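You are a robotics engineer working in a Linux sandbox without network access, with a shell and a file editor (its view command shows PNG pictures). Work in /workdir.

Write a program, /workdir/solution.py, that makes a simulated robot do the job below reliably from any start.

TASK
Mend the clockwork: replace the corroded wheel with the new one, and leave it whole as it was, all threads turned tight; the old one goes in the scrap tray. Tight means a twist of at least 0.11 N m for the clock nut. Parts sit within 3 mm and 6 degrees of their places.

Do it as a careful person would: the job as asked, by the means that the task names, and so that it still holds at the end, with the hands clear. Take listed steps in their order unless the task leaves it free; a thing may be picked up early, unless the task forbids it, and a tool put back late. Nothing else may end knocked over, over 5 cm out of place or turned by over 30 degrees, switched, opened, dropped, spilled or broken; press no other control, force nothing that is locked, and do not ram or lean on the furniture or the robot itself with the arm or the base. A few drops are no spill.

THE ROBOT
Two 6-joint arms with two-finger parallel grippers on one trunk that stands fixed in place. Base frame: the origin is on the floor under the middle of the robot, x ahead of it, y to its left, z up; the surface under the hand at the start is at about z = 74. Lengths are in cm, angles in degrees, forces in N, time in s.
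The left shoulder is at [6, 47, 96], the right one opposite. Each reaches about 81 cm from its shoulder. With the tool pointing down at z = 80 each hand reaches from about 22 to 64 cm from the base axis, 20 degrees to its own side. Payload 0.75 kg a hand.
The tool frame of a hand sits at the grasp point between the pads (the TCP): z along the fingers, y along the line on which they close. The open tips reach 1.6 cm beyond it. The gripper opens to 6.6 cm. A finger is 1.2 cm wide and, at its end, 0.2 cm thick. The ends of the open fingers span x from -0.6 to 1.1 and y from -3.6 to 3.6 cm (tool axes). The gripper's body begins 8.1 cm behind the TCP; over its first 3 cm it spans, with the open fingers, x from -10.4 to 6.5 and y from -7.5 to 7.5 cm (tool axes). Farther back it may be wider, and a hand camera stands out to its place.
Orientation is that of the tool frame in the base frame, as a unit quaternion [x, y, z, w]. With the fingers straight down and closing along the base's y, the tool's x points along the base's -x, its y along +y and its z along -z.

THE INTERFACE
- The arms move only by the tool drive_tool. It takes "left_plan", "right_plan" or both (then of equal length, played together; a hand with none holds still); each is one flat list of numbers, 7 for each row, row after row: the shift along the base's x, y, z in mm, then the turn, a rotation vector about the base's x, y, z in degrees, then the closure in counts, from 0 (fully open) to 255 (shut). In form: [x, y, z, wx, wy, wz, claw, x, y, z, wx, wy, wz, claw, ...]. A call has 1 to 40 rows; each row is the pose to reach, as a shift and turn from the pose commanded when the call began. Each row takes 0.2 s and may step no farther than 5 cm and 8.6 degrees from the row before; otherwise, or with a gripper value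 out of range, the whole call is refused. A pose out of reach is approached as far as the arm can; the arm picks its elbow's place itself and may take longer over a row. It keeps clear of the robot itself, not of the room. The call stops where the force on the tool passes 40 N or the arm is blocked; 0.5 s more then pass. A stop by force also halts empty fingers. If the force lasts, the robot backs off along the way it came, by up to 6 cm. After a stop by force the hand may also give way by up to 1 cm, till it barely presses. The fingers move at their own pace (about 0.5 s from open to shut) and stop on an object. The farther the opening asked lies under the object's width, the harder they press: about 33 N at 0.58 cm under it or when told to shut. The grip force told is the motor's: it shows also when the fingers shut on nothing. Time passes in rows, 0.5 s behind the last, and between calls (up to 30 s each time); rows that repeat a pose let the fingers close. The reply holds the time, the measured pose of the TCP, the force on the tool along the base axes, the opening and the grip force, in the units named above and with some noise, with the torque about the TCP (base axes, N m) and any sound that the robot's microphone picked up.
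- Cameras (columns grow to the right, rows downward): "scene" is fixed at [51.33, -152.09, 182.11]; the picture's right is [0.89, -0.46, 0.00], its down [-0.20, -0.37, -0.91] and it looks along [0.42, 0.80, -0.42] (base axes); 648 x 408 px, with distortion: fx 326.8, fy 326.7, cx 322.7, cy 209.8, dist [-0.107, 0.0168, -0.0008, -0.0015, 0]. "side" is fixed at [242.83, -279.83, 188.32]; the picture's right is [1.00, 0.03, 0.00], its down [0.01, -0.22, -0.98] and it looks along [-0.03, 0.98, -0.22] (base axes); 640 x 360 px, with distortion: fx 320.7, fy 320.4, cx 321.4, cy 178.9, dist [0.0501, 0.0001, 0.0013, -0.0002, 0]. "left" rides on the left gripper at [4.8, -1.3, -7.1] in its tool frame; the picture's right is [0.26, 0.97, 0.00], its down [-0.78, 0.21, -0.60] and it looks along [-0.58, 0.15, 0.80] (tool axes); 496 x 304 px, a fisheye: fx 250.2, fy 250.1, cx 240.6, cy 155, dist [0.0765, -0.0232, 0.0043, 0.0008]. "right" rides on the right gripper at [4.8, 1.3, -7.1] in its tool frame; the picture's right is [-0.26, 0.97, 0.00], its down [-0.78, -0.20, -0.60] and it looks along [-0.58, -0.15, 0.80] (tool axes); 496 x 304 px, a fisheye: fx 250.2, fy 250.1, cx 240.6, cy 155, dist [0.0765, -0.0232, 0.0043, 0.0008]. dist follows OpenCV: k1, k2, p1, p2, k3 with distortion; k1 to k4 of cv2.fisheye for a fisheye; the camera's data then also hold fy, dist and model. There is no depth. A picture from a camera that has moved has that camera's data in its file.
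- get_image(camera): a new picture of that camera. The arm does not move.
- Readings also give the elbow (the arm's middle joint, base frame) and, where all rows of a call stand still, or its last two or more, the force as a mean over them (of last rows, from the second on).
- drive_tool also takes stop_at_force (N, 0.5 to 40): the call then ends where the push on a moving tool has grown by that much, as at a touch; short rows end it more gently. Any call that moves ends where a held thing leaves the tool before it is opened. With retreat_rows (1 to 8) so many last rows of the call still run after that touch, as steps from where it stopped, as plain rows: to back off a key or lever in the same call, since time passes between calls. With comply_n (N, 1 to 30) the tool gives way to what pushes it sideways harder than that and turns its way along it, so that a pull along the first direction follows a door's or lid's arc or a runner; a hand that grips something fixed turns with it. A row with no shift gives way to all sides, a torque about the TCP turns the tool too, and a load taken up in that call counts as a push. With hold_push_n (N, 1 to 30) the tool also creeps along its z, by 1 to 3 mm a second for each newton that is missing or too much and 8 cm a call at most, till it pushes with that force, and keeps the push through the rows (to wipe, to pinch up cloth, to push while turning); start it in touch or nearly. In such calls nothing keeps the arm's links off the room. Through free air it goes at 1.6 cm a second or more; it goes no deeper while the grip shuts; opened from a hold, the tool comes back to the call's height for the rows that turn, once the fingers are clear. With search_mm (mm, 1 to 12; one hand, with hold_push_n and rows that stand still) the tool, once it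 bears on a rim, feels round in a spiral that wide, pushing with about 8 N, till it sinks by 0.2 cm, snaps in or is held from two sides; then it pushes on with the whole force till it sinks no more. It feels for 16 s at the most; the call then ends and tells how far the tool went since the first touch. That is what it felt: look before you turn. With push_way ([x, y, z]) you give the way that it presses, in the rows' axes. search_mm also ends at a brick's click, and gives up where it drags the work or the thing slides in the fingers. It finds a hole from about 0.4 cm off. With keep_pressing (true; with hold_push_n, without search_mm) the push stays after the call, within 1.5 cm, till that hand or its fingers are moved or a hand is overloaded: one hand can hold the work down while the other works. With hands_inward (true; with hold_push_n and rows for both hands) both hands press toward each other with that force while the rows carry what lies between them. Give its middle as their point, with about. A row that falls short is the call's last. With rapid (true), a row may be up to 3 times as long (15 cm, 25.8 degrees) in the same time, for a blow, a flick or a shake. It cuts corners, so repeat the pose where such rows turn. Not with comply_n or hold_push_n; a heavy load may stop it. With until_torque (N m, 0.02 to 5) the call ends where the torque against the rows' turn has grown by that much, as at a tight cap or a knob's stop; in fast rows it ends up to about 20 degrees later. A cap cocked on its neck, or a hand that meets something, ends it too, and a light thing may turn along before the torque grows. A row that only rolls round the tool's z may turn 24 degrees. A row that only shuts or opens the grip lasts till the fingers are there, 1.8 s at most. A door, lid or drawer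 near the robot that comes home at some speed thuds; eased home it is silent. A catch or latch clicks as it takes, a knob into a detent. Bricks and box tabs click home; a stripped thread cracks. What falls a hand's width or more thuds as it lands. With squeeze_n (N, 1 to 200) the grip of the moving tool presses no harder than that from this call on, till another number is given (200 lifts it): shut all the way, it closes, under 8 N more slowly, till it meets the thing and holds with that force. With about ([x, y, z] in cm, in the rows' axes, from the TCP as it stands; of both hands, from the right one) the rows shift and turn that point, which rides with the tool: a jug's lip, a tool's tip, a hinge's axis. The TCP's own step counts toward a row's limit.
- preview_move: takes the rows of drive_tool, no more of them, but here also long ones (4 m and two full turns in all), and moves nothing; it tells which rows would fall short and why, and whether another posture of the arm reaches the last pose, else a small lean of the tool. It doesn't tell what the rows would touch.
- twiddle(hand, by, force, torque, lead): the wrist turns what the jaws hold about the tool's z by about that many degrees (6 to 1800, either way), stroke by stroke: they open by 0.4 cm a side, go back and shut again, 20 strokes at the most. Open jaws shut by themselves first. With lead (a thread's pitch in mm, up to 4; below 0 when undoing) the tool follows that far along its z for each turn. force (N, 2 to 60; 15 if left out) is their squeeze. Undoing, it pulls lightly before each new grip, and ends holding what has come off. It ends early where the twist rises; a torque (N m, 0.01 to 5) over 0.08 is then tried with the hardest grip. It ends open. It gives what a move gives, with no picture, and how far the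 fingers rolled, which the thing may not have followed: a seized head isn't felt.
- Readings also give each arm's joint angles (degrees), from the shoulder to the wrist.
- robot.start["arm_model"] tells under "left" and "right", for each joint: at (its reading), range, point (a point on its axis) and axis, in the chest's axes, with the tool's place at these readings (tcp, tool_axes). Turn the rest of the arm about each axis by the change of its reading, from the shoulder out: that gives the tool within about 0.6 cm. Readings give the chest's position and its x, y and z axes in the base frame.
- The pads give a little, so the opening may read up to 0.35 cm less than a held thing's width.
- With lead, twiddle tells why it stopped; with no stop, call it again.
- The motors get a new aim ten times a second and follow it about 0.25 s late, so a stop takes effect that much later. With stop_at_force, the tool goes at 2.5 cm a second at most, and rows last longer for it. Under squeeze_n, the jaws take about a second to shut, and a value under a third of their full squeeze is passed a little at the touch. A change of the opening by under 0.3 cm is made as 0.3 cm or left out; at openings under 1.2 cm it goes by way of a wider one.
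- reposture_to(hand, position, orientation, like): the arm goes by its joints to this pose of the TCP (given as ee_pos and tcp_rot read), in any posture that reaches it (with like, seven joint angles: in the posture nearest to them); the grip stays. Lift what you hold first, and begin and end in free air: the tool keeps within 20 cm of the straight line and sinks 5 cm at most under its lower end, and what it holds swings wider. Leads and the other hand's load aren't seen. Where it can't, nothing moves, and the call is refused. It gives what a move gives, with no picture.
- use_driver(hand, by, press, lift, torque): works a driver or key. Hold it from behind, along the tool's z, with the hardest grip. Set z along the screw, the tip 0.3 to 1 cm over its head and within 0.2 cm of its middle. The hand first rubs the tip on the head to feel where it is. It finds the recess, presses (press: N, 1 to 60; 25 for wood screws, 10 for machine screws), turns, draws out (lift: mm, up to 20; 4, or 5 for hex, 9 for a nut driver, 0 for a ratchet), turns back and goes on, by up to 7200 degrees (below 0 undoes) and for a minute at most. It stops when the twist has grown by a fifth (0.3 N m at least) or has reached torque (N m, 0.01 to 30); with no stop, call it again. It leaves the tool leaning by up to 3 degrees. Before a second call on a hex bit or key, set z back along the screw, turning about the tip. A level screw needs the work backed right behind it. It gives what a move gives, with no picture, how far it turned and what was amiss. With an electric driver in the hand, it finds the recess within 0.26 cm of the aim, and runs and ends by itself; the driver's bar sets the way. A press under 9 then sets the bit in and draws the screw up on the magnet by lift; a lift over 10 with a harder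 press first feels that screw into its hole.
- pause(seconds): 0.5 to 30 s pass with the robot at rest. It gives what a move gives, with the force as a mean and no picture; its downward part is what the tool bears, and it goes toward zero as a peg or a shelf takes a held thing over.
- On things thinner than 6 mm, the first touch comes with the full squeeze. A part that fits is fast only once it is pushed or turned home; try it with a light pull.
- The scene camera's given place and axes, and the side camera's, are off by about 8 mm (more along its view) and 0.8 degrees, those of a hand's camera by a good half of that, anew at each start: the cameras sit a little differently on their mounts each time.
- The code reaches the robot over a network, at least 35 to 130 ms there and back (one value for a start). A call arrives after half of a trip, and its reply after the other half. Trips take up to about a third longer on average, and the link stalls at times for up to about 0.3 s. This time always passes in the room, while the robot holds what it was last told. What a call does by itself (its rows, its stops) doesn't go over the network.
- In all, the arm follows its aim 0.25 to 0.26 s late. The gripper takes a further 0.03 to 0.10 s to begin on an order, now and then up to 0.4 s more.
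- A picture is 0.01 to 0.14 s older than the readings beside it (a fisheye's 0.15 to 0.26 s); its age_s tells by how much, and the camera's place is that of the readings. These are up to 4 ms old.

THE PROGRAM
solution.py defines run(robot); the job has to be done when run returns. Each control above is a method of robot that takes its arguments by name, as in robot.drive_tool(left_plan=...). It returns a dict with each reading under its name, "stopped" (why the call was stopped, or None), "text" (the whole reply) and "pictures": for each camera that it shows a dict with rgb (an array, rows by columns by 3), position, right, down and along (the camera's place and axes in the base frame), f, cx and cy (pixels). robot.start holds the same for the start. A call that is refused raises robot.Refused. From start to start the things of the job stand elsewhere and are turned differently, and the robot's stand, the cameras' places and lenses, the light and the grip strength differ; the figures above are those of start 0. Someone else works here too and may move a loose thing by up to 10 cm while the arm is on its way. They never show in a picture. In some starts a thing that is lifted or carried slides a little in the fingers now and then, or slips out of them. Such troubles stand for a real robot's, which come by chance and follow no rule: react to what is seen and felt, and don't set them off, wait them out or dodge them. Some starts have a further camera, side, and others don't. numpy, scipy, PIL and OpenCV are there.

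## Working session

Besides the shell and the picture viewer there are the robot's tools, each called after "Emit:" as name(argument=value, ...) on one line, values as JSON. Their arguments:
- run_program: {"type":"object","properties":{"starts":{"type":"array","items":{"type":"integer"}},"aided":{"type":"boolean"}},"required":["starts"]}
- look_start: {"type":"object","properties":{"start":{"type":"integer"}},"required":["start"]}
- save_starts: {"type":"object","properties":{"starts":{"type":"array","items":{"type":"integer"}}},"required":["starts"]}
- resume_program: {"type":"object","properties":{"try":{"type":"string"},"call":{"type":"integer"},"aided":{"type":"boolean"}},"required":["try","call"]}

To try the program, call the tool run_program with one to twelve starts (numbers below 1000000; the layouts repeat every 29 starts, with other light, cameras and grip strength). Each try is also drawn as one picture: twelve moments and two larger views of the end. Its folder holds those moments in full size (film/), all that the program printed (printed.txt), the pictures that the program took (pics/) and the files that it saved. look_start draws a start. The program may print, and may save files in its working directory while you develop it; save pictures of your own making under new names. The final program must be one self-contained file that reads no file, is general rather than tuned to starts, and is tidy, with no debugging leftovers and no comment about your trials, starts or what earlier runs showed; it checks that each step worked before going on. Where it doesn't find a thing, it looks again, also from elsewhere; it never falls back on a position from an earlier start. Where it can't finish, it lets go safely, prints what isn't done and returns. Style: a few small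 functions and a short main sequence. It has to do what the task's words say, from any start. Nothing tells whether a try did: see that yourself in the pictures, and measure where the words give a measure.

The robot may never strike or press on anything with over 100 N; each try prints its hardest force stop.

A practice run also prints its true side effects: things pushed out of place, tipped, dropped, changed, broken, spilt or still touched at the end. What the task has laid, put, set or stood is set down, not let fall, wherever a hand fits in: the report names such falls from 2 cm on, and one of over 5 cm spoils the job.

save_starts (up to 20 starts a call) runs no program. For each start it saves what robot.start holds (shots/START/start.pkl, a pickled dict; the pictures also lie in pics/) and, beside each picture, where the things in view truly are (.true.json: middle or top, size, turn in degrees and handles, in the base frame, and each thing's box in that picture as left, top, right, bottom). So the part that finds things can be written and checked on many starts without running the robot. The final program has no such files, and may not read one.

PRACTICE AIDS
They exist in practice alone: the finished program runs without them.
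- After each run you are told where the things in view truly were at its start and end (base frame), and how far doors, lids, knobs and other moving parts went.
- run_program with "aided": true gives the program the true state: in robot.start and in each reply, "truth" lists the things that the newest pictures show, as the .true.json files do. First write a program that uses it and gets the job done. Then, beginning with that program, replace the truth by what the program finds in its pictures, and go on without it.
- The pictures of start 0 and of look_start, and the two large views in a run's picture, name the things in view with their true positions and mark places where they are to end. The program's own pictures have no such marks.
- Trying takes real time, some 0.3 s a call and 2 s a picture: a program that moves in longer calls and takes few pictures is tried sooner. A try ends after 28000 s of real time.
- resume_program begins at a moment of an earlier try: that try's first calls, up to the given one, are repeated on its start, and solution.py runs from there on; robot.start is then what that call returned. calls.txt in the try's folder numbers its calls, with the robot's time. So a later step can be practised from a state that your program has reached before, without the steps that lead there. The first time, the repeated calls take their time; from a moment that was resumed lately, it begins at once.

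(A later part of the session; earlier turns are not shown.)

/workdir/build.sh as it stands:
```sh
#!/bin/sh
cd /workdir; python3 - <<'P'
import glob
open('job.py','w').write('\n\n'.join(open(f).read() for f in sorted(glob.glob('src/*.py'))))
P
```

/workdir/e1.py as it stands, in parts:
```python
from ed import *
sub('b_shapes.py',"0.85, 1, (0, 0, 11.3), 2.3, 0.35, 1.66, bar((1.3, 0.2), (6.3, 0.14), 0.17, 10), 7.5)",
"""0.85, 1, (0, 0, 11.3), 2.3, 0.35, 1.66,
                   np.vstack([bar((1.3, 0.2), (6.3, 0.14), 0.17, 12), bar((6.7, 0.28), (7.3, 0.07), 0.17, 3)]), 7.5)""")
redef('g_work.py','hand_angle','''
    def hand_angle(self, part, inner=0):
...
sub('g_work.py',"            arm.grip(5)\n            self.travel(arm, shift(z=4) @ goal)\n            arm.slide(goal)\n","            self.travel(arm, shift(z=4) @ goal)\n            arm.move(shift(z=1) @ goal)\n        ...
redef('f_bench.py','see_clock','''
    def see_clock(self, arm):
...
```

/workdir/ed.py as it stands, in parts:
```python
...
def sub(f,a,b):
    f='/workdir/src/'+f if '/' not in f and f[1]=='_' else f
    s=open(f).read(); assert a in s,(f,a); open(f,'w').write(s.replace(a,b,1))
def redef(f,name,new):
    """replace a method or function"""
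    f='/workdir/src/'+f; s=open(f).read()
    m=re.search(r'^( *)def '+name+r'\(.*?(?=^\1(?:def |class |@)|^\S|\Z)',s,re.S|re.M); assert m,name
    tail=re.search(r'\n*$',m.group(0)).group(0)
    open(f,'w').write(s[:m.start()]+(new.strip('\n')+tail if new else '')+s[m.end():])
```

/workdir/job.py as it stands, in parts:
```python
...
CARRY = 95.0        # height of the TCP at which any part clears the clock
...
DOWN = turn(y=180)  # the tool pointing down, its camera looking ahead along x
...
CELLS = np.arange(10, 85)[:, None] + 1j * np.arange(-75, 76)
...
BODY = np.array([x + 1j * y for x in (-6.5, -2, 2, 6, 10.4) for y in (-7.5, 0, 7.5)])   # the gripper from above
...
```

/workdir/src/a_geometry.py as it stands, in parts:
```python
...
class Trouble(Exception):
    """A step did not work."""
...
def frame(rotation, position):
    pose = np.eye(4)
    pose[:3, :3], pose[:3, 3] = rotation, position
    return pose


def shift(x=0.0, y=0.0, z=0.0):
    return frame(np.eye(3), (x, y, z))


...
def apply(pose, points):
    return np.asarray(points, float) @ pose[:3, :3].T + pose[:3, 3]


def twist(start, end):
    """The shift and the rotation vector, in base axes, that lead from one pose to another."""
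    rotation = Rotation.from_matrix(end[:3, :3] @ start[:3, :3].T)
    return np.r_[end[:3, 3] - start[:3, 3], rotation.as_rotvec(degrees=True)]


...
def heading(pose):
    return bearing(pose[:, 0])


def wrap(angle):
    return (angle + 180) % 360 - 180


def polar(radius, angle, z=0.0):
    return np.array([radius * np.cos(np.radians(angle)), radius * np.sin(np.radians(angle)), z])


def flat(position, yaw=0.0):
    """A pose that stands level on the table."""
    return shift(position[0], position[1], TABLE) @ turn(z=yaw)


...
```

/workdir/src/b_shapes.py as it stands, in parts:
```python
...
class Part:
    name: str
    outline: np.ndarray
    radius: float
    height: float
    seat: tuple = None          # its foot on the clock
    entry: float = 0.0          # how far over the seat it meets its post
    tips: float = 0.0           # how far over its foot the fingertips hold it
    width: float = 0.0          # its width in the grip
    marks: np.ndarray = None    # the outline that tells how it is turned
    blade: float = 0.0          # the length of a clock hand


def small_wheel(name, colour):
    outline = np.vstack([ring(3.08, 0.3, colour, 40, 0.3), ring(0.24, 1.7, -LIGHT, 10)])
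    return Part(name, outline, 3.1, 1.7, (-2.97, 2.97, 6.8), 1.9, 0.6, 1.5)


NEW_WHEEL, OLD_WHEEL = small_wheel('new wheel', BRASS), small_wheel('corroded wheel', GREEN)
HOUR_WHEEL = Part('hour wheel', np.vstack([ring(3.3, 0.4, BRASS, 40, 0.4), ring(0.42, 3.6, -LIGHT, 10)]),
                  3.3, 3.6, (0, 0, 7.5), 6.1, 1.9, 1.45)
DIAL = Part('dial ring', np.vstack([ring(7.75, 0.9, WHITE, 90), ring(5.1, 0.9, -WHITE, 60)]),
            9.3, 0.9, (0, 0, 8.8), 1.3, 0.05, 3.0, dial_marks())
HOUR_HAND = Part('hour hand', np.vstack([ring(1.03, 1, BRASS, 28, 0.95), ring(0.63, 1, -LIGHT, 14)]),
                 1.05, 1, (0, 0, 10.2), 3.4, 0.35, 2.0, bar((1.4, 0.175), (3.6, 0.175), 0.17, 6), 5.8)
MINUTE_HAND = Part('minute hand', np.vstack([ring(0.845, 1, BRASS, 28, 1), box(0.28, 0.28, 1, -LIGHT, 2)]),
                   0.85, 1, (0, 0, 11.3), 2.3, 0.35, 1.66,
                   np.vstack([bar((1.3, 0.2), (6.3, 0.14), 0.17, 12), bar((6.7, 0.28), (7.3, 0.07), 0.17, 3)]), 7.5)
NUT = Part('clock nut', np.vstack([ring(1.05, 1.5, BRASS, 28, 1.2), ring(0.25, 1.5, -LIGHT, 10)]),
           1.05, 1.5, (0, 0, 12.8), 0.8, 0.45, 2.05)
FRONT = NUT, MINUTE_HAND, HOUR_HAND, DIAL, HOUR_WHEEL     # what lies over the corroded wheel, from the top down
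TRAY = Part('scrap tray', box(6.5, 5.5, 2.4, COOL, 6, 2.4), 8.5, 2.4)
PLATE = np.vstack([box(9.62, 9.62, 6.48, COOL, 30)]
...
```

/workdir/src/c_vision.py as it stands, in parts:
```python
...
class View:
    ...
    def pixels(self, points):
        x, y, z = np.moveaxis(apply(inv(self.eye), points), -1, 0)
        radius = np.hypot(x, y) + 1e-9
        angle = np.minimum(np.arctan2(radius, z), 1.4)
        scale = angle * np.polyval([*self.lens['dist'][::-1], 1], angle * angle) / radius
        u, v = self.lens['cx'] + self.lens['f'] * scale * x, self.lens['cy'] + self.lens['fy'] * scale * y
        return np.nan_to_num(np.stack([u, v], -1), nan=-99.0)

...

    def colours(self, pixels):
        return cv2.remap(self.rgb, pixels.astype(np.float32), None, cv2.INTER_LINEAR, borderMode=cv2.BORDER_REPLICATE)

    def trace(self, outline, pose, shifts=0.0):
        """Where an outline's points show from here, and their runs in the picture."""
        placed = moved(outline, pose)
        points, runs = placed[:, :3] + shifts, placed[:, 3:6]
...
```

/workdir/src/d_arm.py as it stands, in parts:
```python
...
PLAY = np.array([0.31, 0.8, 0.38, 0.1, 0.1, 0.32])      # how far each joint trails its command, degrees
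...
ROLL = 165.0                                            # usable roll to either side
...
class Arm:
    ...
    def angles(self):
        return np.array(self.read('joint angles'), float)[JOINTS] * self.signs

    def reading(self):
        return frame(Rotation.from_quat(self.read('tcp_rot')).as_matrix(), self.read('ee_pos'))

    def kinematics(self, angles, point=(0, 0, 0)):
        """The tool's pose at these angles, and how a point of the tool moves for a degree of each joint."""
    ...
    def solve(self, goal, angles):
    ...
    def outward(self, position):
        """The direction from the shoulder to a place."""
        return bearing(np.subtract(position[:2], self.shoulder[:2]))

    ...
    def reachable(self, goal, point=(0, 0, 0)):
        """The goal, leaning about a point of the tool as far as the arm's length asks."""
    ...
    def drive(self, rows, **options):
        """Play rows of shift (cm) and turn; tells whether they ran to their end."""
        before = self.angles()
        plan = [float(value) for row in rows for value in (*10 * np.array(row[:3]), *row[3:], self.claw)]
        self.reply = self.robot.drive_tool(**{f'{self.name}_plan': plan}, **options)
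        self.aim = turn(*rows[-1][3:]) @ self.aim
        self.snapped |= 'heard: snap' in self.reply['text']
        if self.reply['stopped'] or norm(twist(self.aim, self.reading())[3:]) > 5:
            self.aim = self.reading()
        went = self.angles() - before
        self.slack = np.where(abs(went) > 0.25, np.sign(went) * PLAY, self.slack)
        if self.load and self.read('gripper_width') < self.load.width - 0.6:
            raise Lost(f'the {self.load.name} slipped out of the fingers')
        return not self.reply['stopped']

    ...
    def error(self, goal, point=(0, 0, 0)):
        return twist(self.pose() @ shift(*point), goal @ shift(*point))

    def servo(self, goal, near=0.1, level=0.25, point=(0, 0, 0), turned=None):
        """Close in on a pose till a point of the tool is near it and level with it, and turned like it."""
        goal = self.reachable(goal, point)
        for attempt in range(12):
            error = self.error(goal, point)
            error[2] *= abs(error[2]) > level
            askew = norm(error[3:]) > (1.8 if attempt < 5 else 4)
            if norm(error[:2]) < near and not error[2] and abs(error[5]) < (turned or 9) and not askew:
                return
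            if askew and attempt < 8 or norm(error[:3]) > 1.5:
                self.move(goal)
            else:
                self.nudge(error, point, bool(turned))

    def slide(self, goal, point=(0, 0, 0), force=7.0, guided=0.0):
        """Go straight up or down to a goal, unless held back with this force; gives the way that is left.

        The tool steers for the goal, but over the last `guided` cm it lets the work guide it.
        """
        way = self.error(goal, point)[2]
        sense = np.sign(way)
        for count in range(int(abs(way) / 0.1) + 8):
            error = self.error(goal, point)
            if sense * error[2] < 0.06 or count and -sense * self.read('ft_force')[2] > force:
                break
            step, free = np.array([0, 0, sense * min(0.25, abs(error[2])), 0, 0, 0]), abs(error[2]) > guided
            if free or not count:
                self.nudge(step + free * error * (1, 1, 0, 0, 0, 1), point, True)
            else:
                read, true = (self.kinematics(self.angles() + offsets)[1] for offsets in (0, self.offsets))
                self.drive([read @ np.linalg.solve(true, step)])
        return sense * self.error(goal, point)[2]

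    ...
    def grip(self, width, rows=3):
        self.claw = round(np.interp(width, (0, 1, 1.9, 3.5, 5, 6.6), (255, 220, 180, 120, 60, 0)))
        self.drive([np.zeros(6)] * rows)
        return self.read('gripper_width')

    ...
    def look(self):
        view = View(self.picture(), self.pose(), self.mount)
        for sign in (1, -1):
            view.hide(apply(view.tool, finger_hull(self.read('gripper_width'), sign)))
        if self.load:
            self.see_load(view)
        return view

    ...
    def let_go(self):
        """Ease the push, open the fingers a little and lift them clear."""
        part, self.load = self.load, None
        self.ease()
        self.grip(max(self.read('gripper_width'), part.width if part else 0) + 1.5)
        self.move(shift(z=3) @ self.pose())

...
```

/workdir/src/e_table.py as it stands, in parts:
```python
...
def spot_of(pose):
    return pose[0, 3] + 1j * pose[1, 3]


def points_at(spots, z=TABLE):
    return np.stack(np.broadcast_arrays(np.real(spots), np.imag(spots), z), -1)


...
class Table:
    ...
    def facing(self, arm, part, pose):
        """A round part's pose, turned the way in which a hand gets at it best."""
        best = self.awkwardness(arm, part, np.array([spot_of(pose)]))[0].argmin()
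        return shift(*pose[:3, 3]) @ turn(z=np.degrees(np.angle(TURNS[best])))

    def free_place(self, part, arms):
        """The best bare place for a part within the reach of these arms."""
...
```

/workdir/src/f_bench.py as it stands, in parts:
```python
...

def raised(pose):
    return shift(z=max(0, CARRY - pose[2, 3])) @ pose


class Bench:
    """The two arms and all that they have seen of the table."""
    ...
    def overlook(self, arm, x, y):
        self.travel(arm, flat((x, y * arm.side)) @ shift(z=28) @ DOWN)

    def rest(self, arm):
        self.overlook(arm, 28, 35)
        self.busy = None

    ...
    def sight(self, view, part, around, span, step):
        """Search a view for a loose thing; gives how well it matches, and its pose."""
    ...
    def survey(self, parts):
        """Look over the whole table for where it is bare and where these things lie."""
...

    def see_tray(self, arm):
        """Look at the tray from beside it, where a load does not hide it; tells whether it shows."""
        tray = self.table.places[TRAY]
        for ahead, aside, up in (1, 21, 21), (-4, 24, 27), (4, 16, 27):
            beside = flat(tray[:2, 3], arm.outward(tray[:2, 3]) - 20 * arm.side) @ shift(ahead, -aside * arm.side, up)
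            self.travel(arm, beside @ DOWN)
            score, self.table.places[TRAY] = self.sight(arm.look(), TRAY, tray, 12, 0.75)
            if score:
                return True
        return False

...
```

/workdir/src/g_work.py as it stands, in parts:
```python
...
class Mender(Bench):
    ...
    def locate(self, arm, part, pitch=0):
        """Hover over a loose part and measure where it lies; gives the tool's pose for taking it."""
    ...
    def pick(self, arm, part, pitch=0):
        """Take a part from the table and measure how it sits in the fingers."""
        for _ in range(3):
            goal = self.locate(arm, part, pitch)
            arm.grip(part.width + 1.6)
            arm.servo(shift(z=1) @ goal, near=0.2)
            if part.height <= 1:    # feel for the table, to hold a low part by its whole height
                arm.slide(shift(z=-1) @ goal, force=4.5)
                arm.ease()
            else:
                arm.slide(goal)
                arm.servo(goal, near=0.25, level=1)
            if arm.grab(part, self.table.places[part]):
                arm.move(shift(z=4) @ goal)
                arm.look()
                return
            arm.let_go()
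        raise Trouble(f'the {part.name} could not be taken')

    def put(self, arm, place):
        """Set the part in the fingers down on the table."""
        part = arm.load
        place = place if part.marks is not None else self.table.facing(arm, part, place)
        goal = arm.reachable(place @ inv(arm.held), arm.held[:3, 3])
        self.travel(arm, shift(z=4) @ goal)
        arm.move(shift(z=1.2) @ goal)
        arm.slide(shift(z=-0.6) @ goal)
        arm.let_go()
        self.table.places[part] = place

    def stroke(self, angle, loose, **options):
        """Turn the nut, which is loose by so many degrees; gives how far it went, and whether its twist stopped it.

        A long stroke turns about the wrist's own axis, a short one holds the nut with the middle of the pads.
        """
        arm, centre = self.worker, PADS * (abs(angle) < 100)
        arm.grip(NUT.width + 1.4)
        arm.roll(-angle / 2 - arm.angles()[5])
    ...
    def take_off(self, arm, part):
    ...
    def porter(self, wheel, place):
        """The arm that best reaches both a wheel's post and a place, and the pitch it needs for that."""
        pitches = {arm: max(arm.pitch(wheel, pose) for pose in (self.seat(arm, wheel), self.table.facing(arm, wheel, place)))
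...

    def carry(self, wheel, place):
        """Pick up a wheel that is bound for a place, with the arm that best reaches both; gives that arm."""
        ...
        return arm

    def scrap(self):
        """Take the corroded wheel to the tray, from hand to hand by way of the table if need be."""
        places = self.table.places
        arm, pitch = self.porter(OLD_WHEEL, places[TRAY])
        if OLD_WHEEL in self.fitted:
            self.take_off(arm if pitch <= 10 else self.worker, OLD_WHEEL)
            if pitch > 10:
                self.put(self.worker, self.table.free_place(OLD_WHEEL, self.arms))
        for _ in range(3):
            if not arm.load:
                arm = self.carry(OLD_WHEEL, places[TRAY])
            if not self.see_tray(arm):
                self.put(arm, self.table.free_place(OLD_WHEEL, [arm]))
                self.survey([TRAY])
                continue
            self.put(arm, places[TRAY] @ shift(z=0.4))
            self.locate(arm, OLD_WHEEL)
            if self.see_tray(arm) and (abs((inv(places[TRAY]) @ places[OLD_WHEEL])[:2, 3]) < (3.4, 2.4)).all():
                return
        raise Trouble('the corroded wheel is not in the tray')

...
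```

View /workdir/v/m1.png

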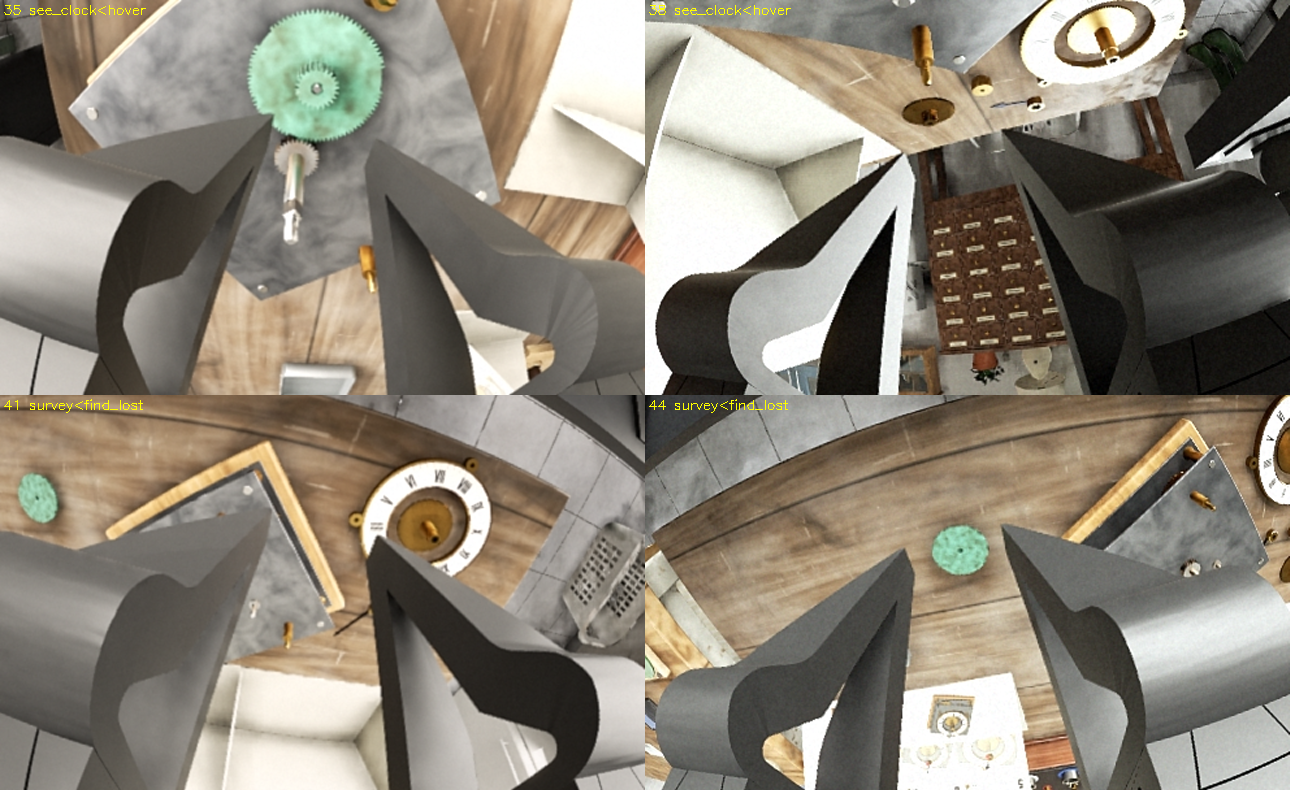

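View /workdir/v/m2.png

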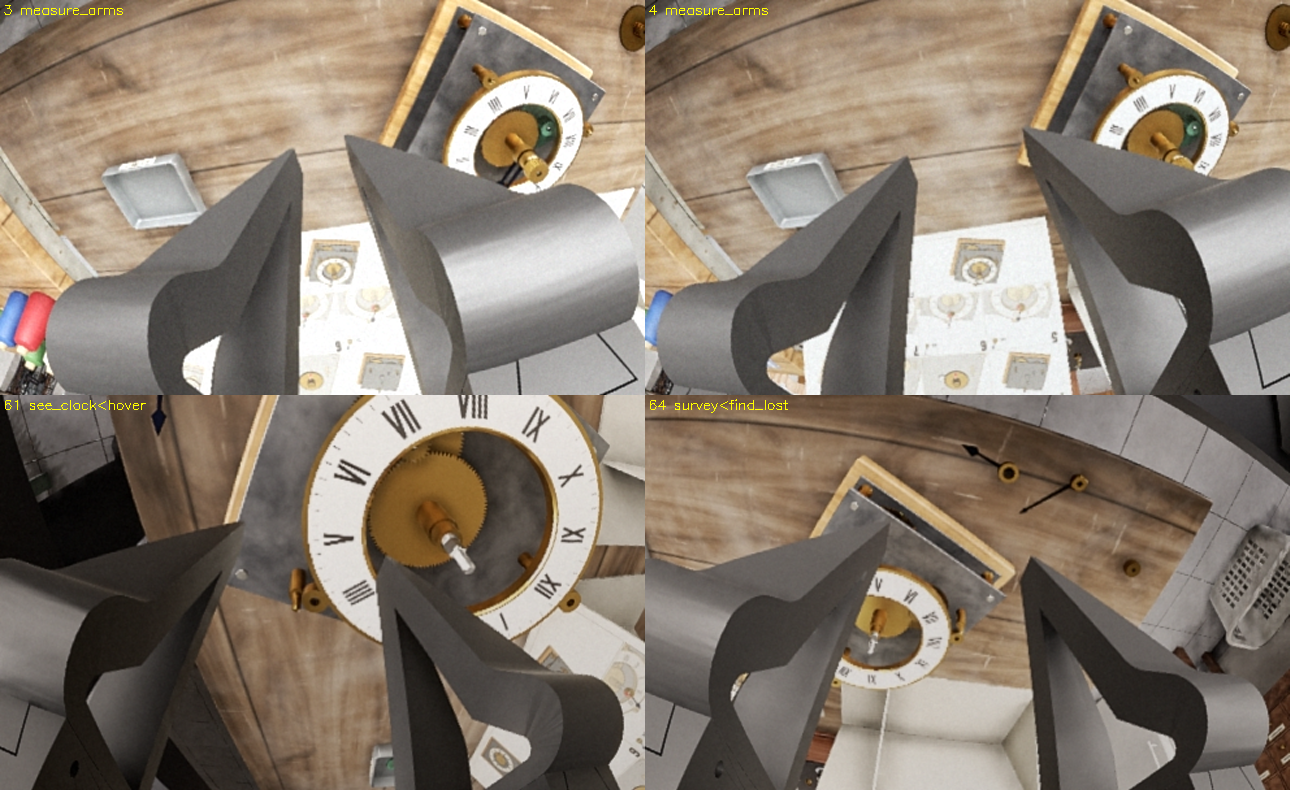

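```bash
cd /workdir && python3 - <<'P'
from ed import *
redef('c_vision.py','colours','''
    def colours(self, pixels):
        chunks = np.array_split(pixels.astype(np.float32), len(pixels) // 30000 + 1)
        return np.vstack([cv2.remap(self.rgb, chunk, None, cv2.INTER_LINEAR, borderMode=cv2.BORDER_REPLICATE)
                          for chunk in chunks])
''')
redef('d_arm.py','move','''
    def course(self, goal):
        """The joints' readings, and how far they have to turn to bring the tool to a pose."""
        start = self.solve(self.reading(), self.angles())
        true = start + self.offsets
        seed = true + np.eye(6)[5] * -wrap(heading(goal) - heading(self.pose()))
        end = self.solve(self.kinematics(true)[0] @ inv(self.pose()) @ self.reachable(goal), seed) - self.offsets
        end[5] = np.clip(wrap(end[5]), -ROLL, ROLL)
        return start, np.where(abs(end - start) > (0.05, 0.1, 0.1, 0.2, 0.1, 0.15), end - start, 0)

    def move(self, goal):
        """Go straight to a pose, leading each joint by its play."""
        start, way = self.course(goal)
        lead = np.where(way != 0, np.sign(way) * PLAY, self.slack)
        first, last = self.kinematics(start)[0], self.kinematics(start + way)[0]
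        turned = max(norm(self.kinematics(start + part * way)[1][3:] @ way) for part in (0, 0.5, 1))
        count = int(max(norm(twist(first, last)[:3]) / 3.5, turned / 7)) + 1
        path = [self.kinematics(start + self.slack)[0]]
        for part in np.linspace(0, 1, count + 1):
            bow = (first + part * (last - first) - self.kinematics(start + part * way)[0])[:3, 3]
            path.append(shift(*bow) @ self.kinematics(start + lead + part * way)[0])
        path.append(path[-1])
        for begin in range(0, count + 2, 24):
            if not self.drive([twist(path[begin], pose) for pose in path[begin + 1:begin + 25]]):
                return False
        went = self.solve(self.reading(), self.angles()) - start
        self.slack = np.where(abs(went) > 0.08, np.sign(went) * PLAY, np.clip(lead + way - went, -PLAY, PLAY))
        return True
''')
sub('d_arm.py',"""        before = self.angles()
        joints = inv(""","""        before, error = self.angles(), np.r_[np.clip(error[:3], -1.2, 1.2), np.clip(error[3:], -5, 5)]
        joints = inv(""")
sub('d_arm.py',"""        way = self.error(goal, point)[2]
        sense""","""        goal = self.reachable(goal, point)
        way = self.error(goal, point)[2]
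        sense""")
sub('f_bench.py','''def raised(pose):
    return shift(z=max(0, CARRY - pose[2, 3])) @ pose


''','''def raised(pose, height=CARRY):
    return shift(z=max(0, height - pose[2, 3])) @ pose


''')
redef('f_bench.py','travel','''
    def lowest(self, arm, pose):
        """The least height at which the tool and its load clear the clock and whatever lies on the table."""
        load = [polar(radius, angle, z) for radius, *ends in arm.load.solid for z in ends for angle in range(0, 360, 15)]
        load += [(x, 0, 0) for x in np.linspace(0, arm.load.blade, 5)]
        points = apply(inv(self.clock) @ pose, np.vstack([apply(arm.held, load), points_at(-BODY, -8.1)]))
        far, side = norm(points[:, :2], axis=1), abs(points[:, :2]).max(1)
        tiers = np.select([far < 3.3, far < 11, side < 13.3], [14.8, 11.4 + (MINUTE_HAND in self.fitted), 7.8], 4.5)
        return pose[2, 3] + (tiers - points[:, 2]).max()

    def low_way(self, arm, goal):
        """The corners of a way on which a load is carried no higher than need be."""
        (start, way), here = arm.course(goal), arm.pose()
        parts = np.linspace(0, 1, 40)
        poses = [frame(arm.kinematics(start + arm.offsets + part * way)[0][:3, :3], (here + part * (goal - here))[:3, 3])
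                 for part in parts]
        heights = np.array([self.lowest(arm, pose) for pose in poses])
        heights = np.minimum(np.maximum.accumulate(heights), np.maximum.accumulate(heights[::-1])[::-1])
        corners = cv2.approxPolyDP(np.float32(list(enumerate(heights))), 0.5, False)[:, 0]
        return [shift(z=height - poses[int(k)][2, 3]) @ poses[int(k)] for k, height in corners]

    def travel(self, arm, goal):
        """Go to a pose, over all that is in the way if it is far, with the other arm drawn back."""
        if self.busy not in (arm, None):
            self.rest(self.busy)
        self.busy, here, corners = arm, arm.pose(), []
        way = twist(here, goal)
        if norm(way[:2]) > 3 or norm(way[3:]) > 25:
            corners = self.low_way(arm, goal) if arm.load else [raised(here), raised(goal)]
        for pose in *corners, goal:
            if pose is goal or norm(arm.error(pose) / (1, 1, 1, 5, 5, 5)) > 0.6:
                if not (arm.move(pose) or arm.move(pose)):
                    raise Trouble(f'the {arm.name} arm was stopped on its way')
''')
S='b_shapes.py'
sub(S,"    outline: np.ndarray\n","    outline: np.ndarray\n    solid: tuple                # its cylinders: radius, bottom, top\n")
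sub(S,"Part(name, outline, 3.1","Part(name, outline, ((3.08, 0, 0.3), (0.85, 0.3, 1.7)), 3.1")
sub(S,"                  3.3, 3.6,","                  ((3.3, 0, 0.4), (0.75, 0.4, 2.7), (0.6, 2.7, 3.6)), 3.3, 3.6,")
sub(S,"            9.3, 0.9,","            ((9.3, 0, 0.9), (5, 0, 0.9)), 9.3, 0.9,")
sub(S,"                 1.05, 1,","                 ((1.03, 0, 1),), 1.05, 1,")
sub(S,"                   0.85, 1,","                   ((0.845, 0, 1),), 0.85, 1,")
sub(S,"           1.05, 1.5,","           ((1.05, 0.3, 1.5), (0.7, 0, 0.3)), 1.05, 1.5,")
sub(S,"6, 2.4), 8.5","6, 2.4), (), 8.5")
G='g_work.py'
redef(G,'put','''
    def put(self, arm, place):
        """Set the part in the fingers down; elsewhere on the table if something has come into its way."""
        part = arm.load
        for _ in range(4):
            place = place if part.marks is not None else self.table.facing(arm, part, place)
            goal = arm.reachable(place @ inv(arm.held), arm.held[:3, 3])
            self.travel(arm, shift(z=4.5) @ goal)
            arm.move(shift(z=1.8) @ goal)
            if arm.slide(shift(z=-0.7) @ goal, arm.held[:3, 3], 7 if part is DIAL else 4.5, guided=9) < 1.6:
                arm.let_go()
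                self.table.places[part] = place
                return
            arm.move(shift(z=4.5) @ goal)
            self.table.wood &= abs(CELLS - spot_of(place)) > min(part.radius + part.blade, 4) + 2
            place = self.table.free_place(part, [arm])
        raise Trouble(f'the {part.name} could not be set down')
''')
sub(G,"arm.move(shift(z=4) @ goal)\n                arm.look()","arm.move(shift(z=4.5) @ goal)\n                arm.look()")
redef(G,'scrap','''
    def scrap(self):
        """Take the corroded wheel to the tray, from hand to hand by way of the table if need be."""
        places = self.table.places
        for _ in range(5):
            self.see_tray()
            if OLD_WHEEL in self.fitted:
                arm, pitch = self.porter(OLD_WHEEL, places[TRAY])
                arm, place = (arm, None) if pitch <= 10 else (self.worker, self.table.free_place(OLD_WHEEL, self.arms))
                self.take_off(arm, OLD_WHEEL)
            elif (abs((inv(places[TRAY]) @ places[OLD_WHEEL])[:2, 3]) < (3.4, 2.4)).all():
                return
            else:
                arm, place = self.carry(OLD_WHEEL, places[TRAY]), None
            self.put(arm, places[TRAY] @ shift(z=0.4) if place is None else place)
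            self.locate(arm, OLD_WHEEL)
        raise Trouble('the corroded wheel is not in the tray')
''')
redef('f_bench.py','see_tray','''
    def nearest(self, pose):
        return min(self.arms, key=lambda arm: norm(pose[:3, 3] - arm.shoulder))

    def see_tray(self):
        tray = self.table.places[TRAY]
        arm = self.nearest(tray)
        self.travel(arm, flat(tray[:2, 3], arm.outward(tray[:2, 3])) @ shift(x=-5, z=24) @ DOWN)
        arm.grip(6.6)
        score, self.table.places[TRAY] = self.sight(arm.look(), TRAY, tray, 12, 0.75)
        if not score:
            self.survey([TRAY])
''')
sub('f_bench.py',"""        self.travel(arm, flat((x, y * arm.side)) @ shift(z=28) @ DOWN)
""","""        self.travel(arm, flat((x, y * arm.side)) @ shift(z=28) @ DOWN)
        if arm.claw and not arm.load:
            arm.grip(6.6)
""")
P
./build.sh; grep STATE runs/048_start15/log.txt runs/048_start17/log.txt runs/048_start1/log.txt | cut -c6-
```

```text
048_start15/log.txt:=== STATE arms t=103.9 calls 73
048_start15/log.txt:=== STATE plan t=136.8 calls 98
048_start15/log.txt:=== STATE loose t=248.1 calls 157
048_start15/log.txt:=== STATE off_clock_nut t=292.1 calls 196
048_start15/log.txt:=== STATE off_minute_hand t=335.3 calls 237
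048_start15/log.txt:=== STATE off_hour_hand t=377.6 calls 279
048_start15/log.txt:=== STATE off_dial_ring t=418.8 calls 317
048_start15/log.txt:=== STATE off_hour_wheel t=473.6 calls 372
048_start15/log.txt:=== STATE scrap t=565.5 calls 458
048_start15/log.txt:=== STATE wheel t=614.3 calls 495
048_start15/log.txt:=== STATE on_hour_wheel t=675.7 calls 563
048_start15/log.txt:=== STATE on_dial_ring t=718.5 calls 605
048_start15/log.txt:=== STATE on_hour_hand t=777.1 calls 661
048_start15/log.txt:=== STATE set_hour t=797.6 calls 684
048_start15/log.txt:=== STATE on_minute_hand t=848.9 calls 726
048_start15/log.txt:=== STATE on_clock_nut t=884.7 calls 758
048_start15/log.txt:=== STATE tight t=999.5 calls 819
048_start17/log.txt:=== STATE arms t=104.9 calls 72
048_start17/log.txt:=== STATE plan t=137.7 calls 97
048_start17/log.txt:=== STATE loose t=254.4 calls 161
048_start17/log.txt:=== STATE off_clock_nut t=296.7 calls 198
048_start17/log.txt:=== STATE off_minute_hand t=340.7 calls 239
048_start17/log.txt:=== STATE off_hour_hand t=391.8 calls 288
048_start17/log.txt:=== STATE off_dial_ring t=434.1 calls 327
048_start17/log.txt:=== STATE off_hour_wheel t=495.2 calls 391
048_start17/log.txt:=== STATE scrap t=651.3 calls 520
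048_start17/log.txt:=== STATE wheel t=702.5 calls 563
048_start17/log.txt:=== STATE on_hour_wheel t=756.5 calls 621
048_start1/log.txt:=== STATE arms t=97.2 calls 69
048_start1/log.txt:=== STATE plan t=130.4 calls 94
048_start1/log.txt:=== STATE loose t=238.5 calls 146
048_start1/log.txt:=== STATE off_clock_nut t=282.6 calls 185
048_start1/log.txt:=== STATE off_minute_hand t=328.4 calls 229
048_start1/log.txt:=== STATE off_hour_hand t=378.6 calls 278
048_start1/log.txt:=== STATE off_dial_ring t=421.9 calls 318
048_start1/log.txt:=== STATE off_hour_wheel t=483.4 calls 381
048_start1/log.txt:=== STATE scrap t=548.9 calls 439
048_start1/log.txt:=== STATE wheel t=597.8 calls 484
048_start1/log.txt:=== STATE on_hour_wheel t=659.7 calls 546
048_start1/log.txt:=== STATE on_dial_ring t=705.0 calls 590
048_start1/log.txt:=== STATE on_hour_hand t=765.0 calls 640
048_start1/log.txt:=== STATE set_hour t=780.8 calls 657
048_start1/log.txt:=== STATE on_minute_hand t=824.3 calls 695
```

```bash
cd /workdir && ls && wc -l src/*.py && cat build.sh ed.py && cat src/a_geometry.py src/b_shapes.py
```

```text
__pycache__
an1.py
an2.py
an3.py
arm.py
ba1.pkl
ba1.py
ba2.py
ba3.pkl
ba3.py
ba4.py
ba5.py
build.sh
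dev.py
dv.py
e1.py
ed.py
full.py
g1.py
g2.py
g3.py
g4.py
job.py
lay.py
lg.sh
lib0.py
mont.py
old
p1.py
p2.py
pics
runs
shots
sm.py
solution.py
src
st1.py
start0
state.pkl
state_dial.pkl
state_dialgrip.pkl
state_dialheld.pkl
state_hands.pkl
state_hour.pkl
state_hw.pkl
state_loose.pkl
state_loose2.pkl
state_minu.pkl
state_nut.pkl
state_oldheld.pkl
state_overold.pkl
summ.py
t1.py
t10.py
t2.py
t3.py
t4.py
t5.py
t6.py
t7.py
t8.py
t9.py
tab.py
tr.py
v
vis.py
x1.py
x2.py
ym.py
zm.py
   76 src/a_geometry.py
  107 src/b_shapes.py
  114 src/c_vision.py
  277 src/d_arm.py
   93 src/e_table.py
  200 src/f_bench.py
  334 src/g_work.py
 1201 total
#!/bin/sh
cd /workdir; python3 - <<'P'
import glob
open('job.py','w').write('\n\n'.join(open(f).read() for f in sorted(glob.glob('src/*.py'))))
P
import re
def sub(f,a,b):
    f='/workdir/src/'+f if '/' not in f and f[1]=='_' else f
    s=open(f).read(); assert a in s,(f,a); open(f,'w').write(s.replace(a,b,1))
def redef(f,name,new):
    """replace a method or function"""
    f='/workdir/src/'+f; s=open(f).read()
    m=re.search(r'^( *)def '+name+r'\(.*?(?=^\1(?:def |class |@)|^\S|\Z)',s,re.S|re.M); assert m,name
    tail=re.search(r'\n*$',m.group(0)).group(0)
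    open(f,'w').write(s[:m.start()]+(new.strip('\n')+tail if new else '')+s[m.end():])
"""Mends the clockwork: strips the clock's front, swaps the corroded wheel and builds it all up again.

Poses are 4 x 4 matrices in cm and degrees. The clock's frame lies on the table under its middle, with x
toward twelve o'clock; a part's frame lies at its foot, with x toward twelve as well.
"""
from dataclasses import dataclass

import cv2
import numpy as np
from numpy.linalg import inv, norm
from scipy.ndimage import binary_opening, distance_transform_edt, gaussian_filter1d, map_coordinates
from scipy.optimize import least_squares
from scipy.spatial.transform import Rotation

TABLE = 74.0        # height of the table
CARRY = 95.0        # height of the TCP at which any part clears the clock
TIPS = 1.6          # how far the fingertips reach beyond the TCP
PADS = 0.27         # where the middle of the pads lies along the tool's x


class Trouble(Exception):
    """A step did not work."""


class Lost(Trouble):
    """A part has left the fingers."""


# ---------------------------------------------------------------- geometry

def frame(rotation, position):
    pose = np.eye(4)
    pose[:3, :3], pose[:3, 3] = rotation, position
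    return pose


def shift(x=0.0, y=0.0, z=0.0):
    return frame(np.eye(3), (x, y, z))


def turn(x=0.0, y=0.0, z=0.0):
    return frame(cv2.Rodrigues(np.radians([x, y, z]))[0], 0)


def apply(pose, points):
    return np.asarray(points, float) @ pose[:3, :3].T + pose[:3, 3]


def twist(start, end):
    """The shift and the rotation vector, in base axes, that lead from one pose to another."""
    rotation = Rotation.from_matrix(end[:3, :3] @ start[:3, :3].T)
    return np.r_[end[:3, 3] - start[:3, 3], rotation.as_rotvec(degrees=True)]


def bearing(vector):
    return np.degrees(np.arctan2(vector[1], vector[0]))


def heading(pose):
    return bearing(pose[:, 0])


def wrap(angle):
    return (angle + 180) % 360 - 180


def polar(radius, angle, z=0.0):
    return np.array([radius * np.cos(np.radians(angle)), radius * np.sin(np.radians(angle)), z])


def flat(position, yaw=0.0):
    """A pose that stands level on the table."""
    return shift(position[0], position[1], TABLE) @ turn(z=yaw)


DOWN = turn(y=180)  # the tool pointing down, its camera looking ahead along x
# ---------------------------------------------------------------- what things look like
# An outline has one row for each piece of edge: its middle, its run, the colour that is stronger on its
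# left, and how much lower it shows when its outer side faces the camera (nan: it does not show then).

LIGHT, WHITE, COOL = np.ones(3) / 3, np.array([0, 0, 1.0]), np.array([-1.0, 0, 1])
BRASS, GREEN = np.array([0, 1, -1.15]), np.array([-1.0, 1, 0])


def chain(corners, colour, drop=0.0):
    corners = np.asarray(corners, float)
    runs = np.diff(corners, axis=0)
    return np.c_[corners[:-1] + runs / 2, runs, np.tile([*colour, drop], (len(runs), 1))]


def line(start, end, colour, count, drop=0.0):
    return chain(np.linspace(start, end, count + 1), colour, drop)


def ring(radius, z, colour, count, drop=0.0, centre=(0, 0, 0), arc=(0, 360)):
    radius /= np.cos(np.radians(arc[1] - arc[0]) / count / 2)
    return chain([polar(radius, angle, z) + centre for angle in np.linspace(*arc, count + 1)], colour, drop)


def box(x, y, z, colour, count, drop=0.0):
    corners = [(x, -y, z), (x, y, z), (-x, y, z), (-x, -y, z), (x, -y, z)]
    return np.vstack([line(a, b, colour, count, drop) for a, b in zip(corners, corners[1:])])


def moved(outline, pose):
    return np.c_[apply(pose, outline[:, :3]), outline[:, 3:6] @ pose[:3, :3].T, outline[:, 6:]]


def bar(start, end, z, count, angle=0.0):
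    """Both sides of a dark bar along a radius; start and end are (radius, half width)."""
    (r0, w0), (r1, w1) = start, end
    sides = line((r0, -w0, z), (r1, -w1, z), -LIGHT, count), line((r1, w1, z), (r0, w0, z), -LIGHT, count)
    return moved(np.vstack(sides), turn(z=angle))


def dial_marks():
    """The flanks of the numerals and the three eyes: what tells how the dial is turned."""
    marks = []
    for hour, numeral in enumerate('XII I II III IIII V VI VII VIII IX X XI'.split()):
        half = sum(0.14 if letter == 'I' else 0.35 for letter in numeral) - 0.06
        flanks = bar((5.6, half), (6.9, half), 0.9, 3, -30 * hour)
        marks.append(flanks[np.repeat([numeral[-1] == 'I', numeral[0] == 'I'], 3)])
    for angle in (0, 125, 235):
        marks.append(ring(0.74, 0.75, BRASS, 10, 0.75, polar(8.6, angle), (angle - 100, angle + 100)))
    return np.vstack(marks)


def finger_edges(width, side):
    """The edges of the two fingers, in the tool's frame; the near finger hides its own when nearly shut."""
    edges = []
    for sign in (1, -1):
        tip = np.array([-0.324, sign * (width / 2 + 0.004), TIPS])
        back = tip + (0.983, sign * 0.183, 0)
        front = np.array([-2.19, sign * 0.604, -6])
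        flank = np.array([0.78, sign * 1.78, -4])
        runs = [(back + flank, back + 0.03 * flank, 24)]
        if sign == side or width > 3.2:
            runs += [(tip + 0.03 * front, tip + front, 30), (tip + (0.7, 0, 0), tip + (0.19, 0, 0), 8)]
        edges += [line(*(a, b)[::sign], -LIGHT, count) for a, b, count in runs]
    return np.vstack(edges)


def finger_hull(width, sign):
    slices = ((1.6, -0.35, 0.66, 0, 0.2), (-3, -2, 1.6, 0.46, 2.25), (-4.6, -2.6, 2.4, 0.6, 3), (-6.3, -2, 2.6, 0.7, 3.4))
    return [(x, sign * (width / 2 + y), z) for z, x0, x1, y0, y1 in slices for x in (x0, x1) for y in (y0, y1)]


@dataclass(eq=False)
class Part:
    name: str
    outline: np.ndarray
    solid: tuple                # its cylinders: radius, bottom, top
    radius: float
    height: float
    seat: tuple = None          # its foot on the clock
    entry: float = 0.0          # how far over the seat it meets its post
    tips: float = 0.0           # how far over its foot the fingertips hold it
    width: float = 0.0          # its width in the grip
    marks: np.ndarray = None    # the outline that tells how it is turned
    blade: float = 0.0          # the length of a clock hand


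def small_wheel(name, colour):
    outline = np.vstack([ring(3.08, 0.3, colour, 40, 0.3), ring(0.24, 1.7, -LIGHT, 10)])
    return Part(name, outline, ((3.08, 0, 0.3), (0.85, 0.3, 1.7)), 3.1, 1.7, (-2.97, 2.97, 6.8), 1.9, 0.6, 1.5)


NEW_WHEEL, OLD_WHEEL = small_wheel('new wheel', BRASS), small_wheel('corroded wheel', GREEN)
HOUR_WHEEL = Part('hour wheel', np.vstack([ring(3.3, 0.4, BRASS, 40, 0.4), ring(0.42, 3.6, -LIGHT, 10)]),
                  ((3.3, 0, 0.4), (0.75, 0.4, 2.7), (0.6, 2.7, 3.6)), 3.3, 3.6, (0, 0, 7.5), 6.1, 1.9, 1.45)
DIAL = Part('dial ring', np.vstack([ring(7.75, 0.9, WHITE, 90), ring(5.1, 0.9, -WHITE, 60)]),
            ((9.3, 0, 0.9), (5, 0, 0.9)), 9.3, 0.9, (0, 0, 8.8), 1.3, 0.05, 3.0, dial_marks())
HOUR_HAND = Part('hour hand', np.vstack([ring(1.03, 1, BRASS, 28, 0.95), ring(0.63, 1, -LIGHT, 14)]),
                 ((1.03, 0, 1),), 1.05, 1, (0, 0, 10.2), 3.4, 0.35, 2.0, bar((1.4, 0.175), (3.6, 0.175), 0.17, 6), 5.8)
MINUTE_HAND = Part('minute hand', np.vstack([ring(0.845, 1, BRASS, 28, 1), box(0.28, 0.28, 1, -LIGHT, 2)]),
                   ((0.845, 0, 1),), 0.85, 1, (0, 0, 11.3), 2.3, 0.35, 1.66,
                   np.vstack([bar((1.3, 0.2), (6.3, 0.14), 0.17, 12), bar((6.7, 0.28), (7.3, 0.07), 0.17, 3)]), 7.5)
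NUT = Part('clock nut', np.vstack([ring(1.05, 1.5, BRASS, 28, 1.2), ring(0.25, 1.5, -LIGHT, 10)]),
           ((1.05, 0.3, 1.5), (0.7, 0, 0.3)), 1.05, 1.5, (0, 0, 12.8), 0.8, 0.45, 2.05)
FRONT = NUT, MINUTE_HAND, HOUR_HAND, DIAL, HOUR_WHEEL     # what lies over the corroded wheel, from the top down
TRAY = Part('scrap tray', box(6.5, 5.5, 2.4, COOL, 6, 2.4), (), 8.5, 2.4)
PLATE = np.vstack([box(9.62, 9.62, 6.48, COOL, 30)]
                  + [ring(0.375, 6.65, LIGHT, 10, centre=polar(11.77, angle)) for angle in range(45, 360, 90)])
```

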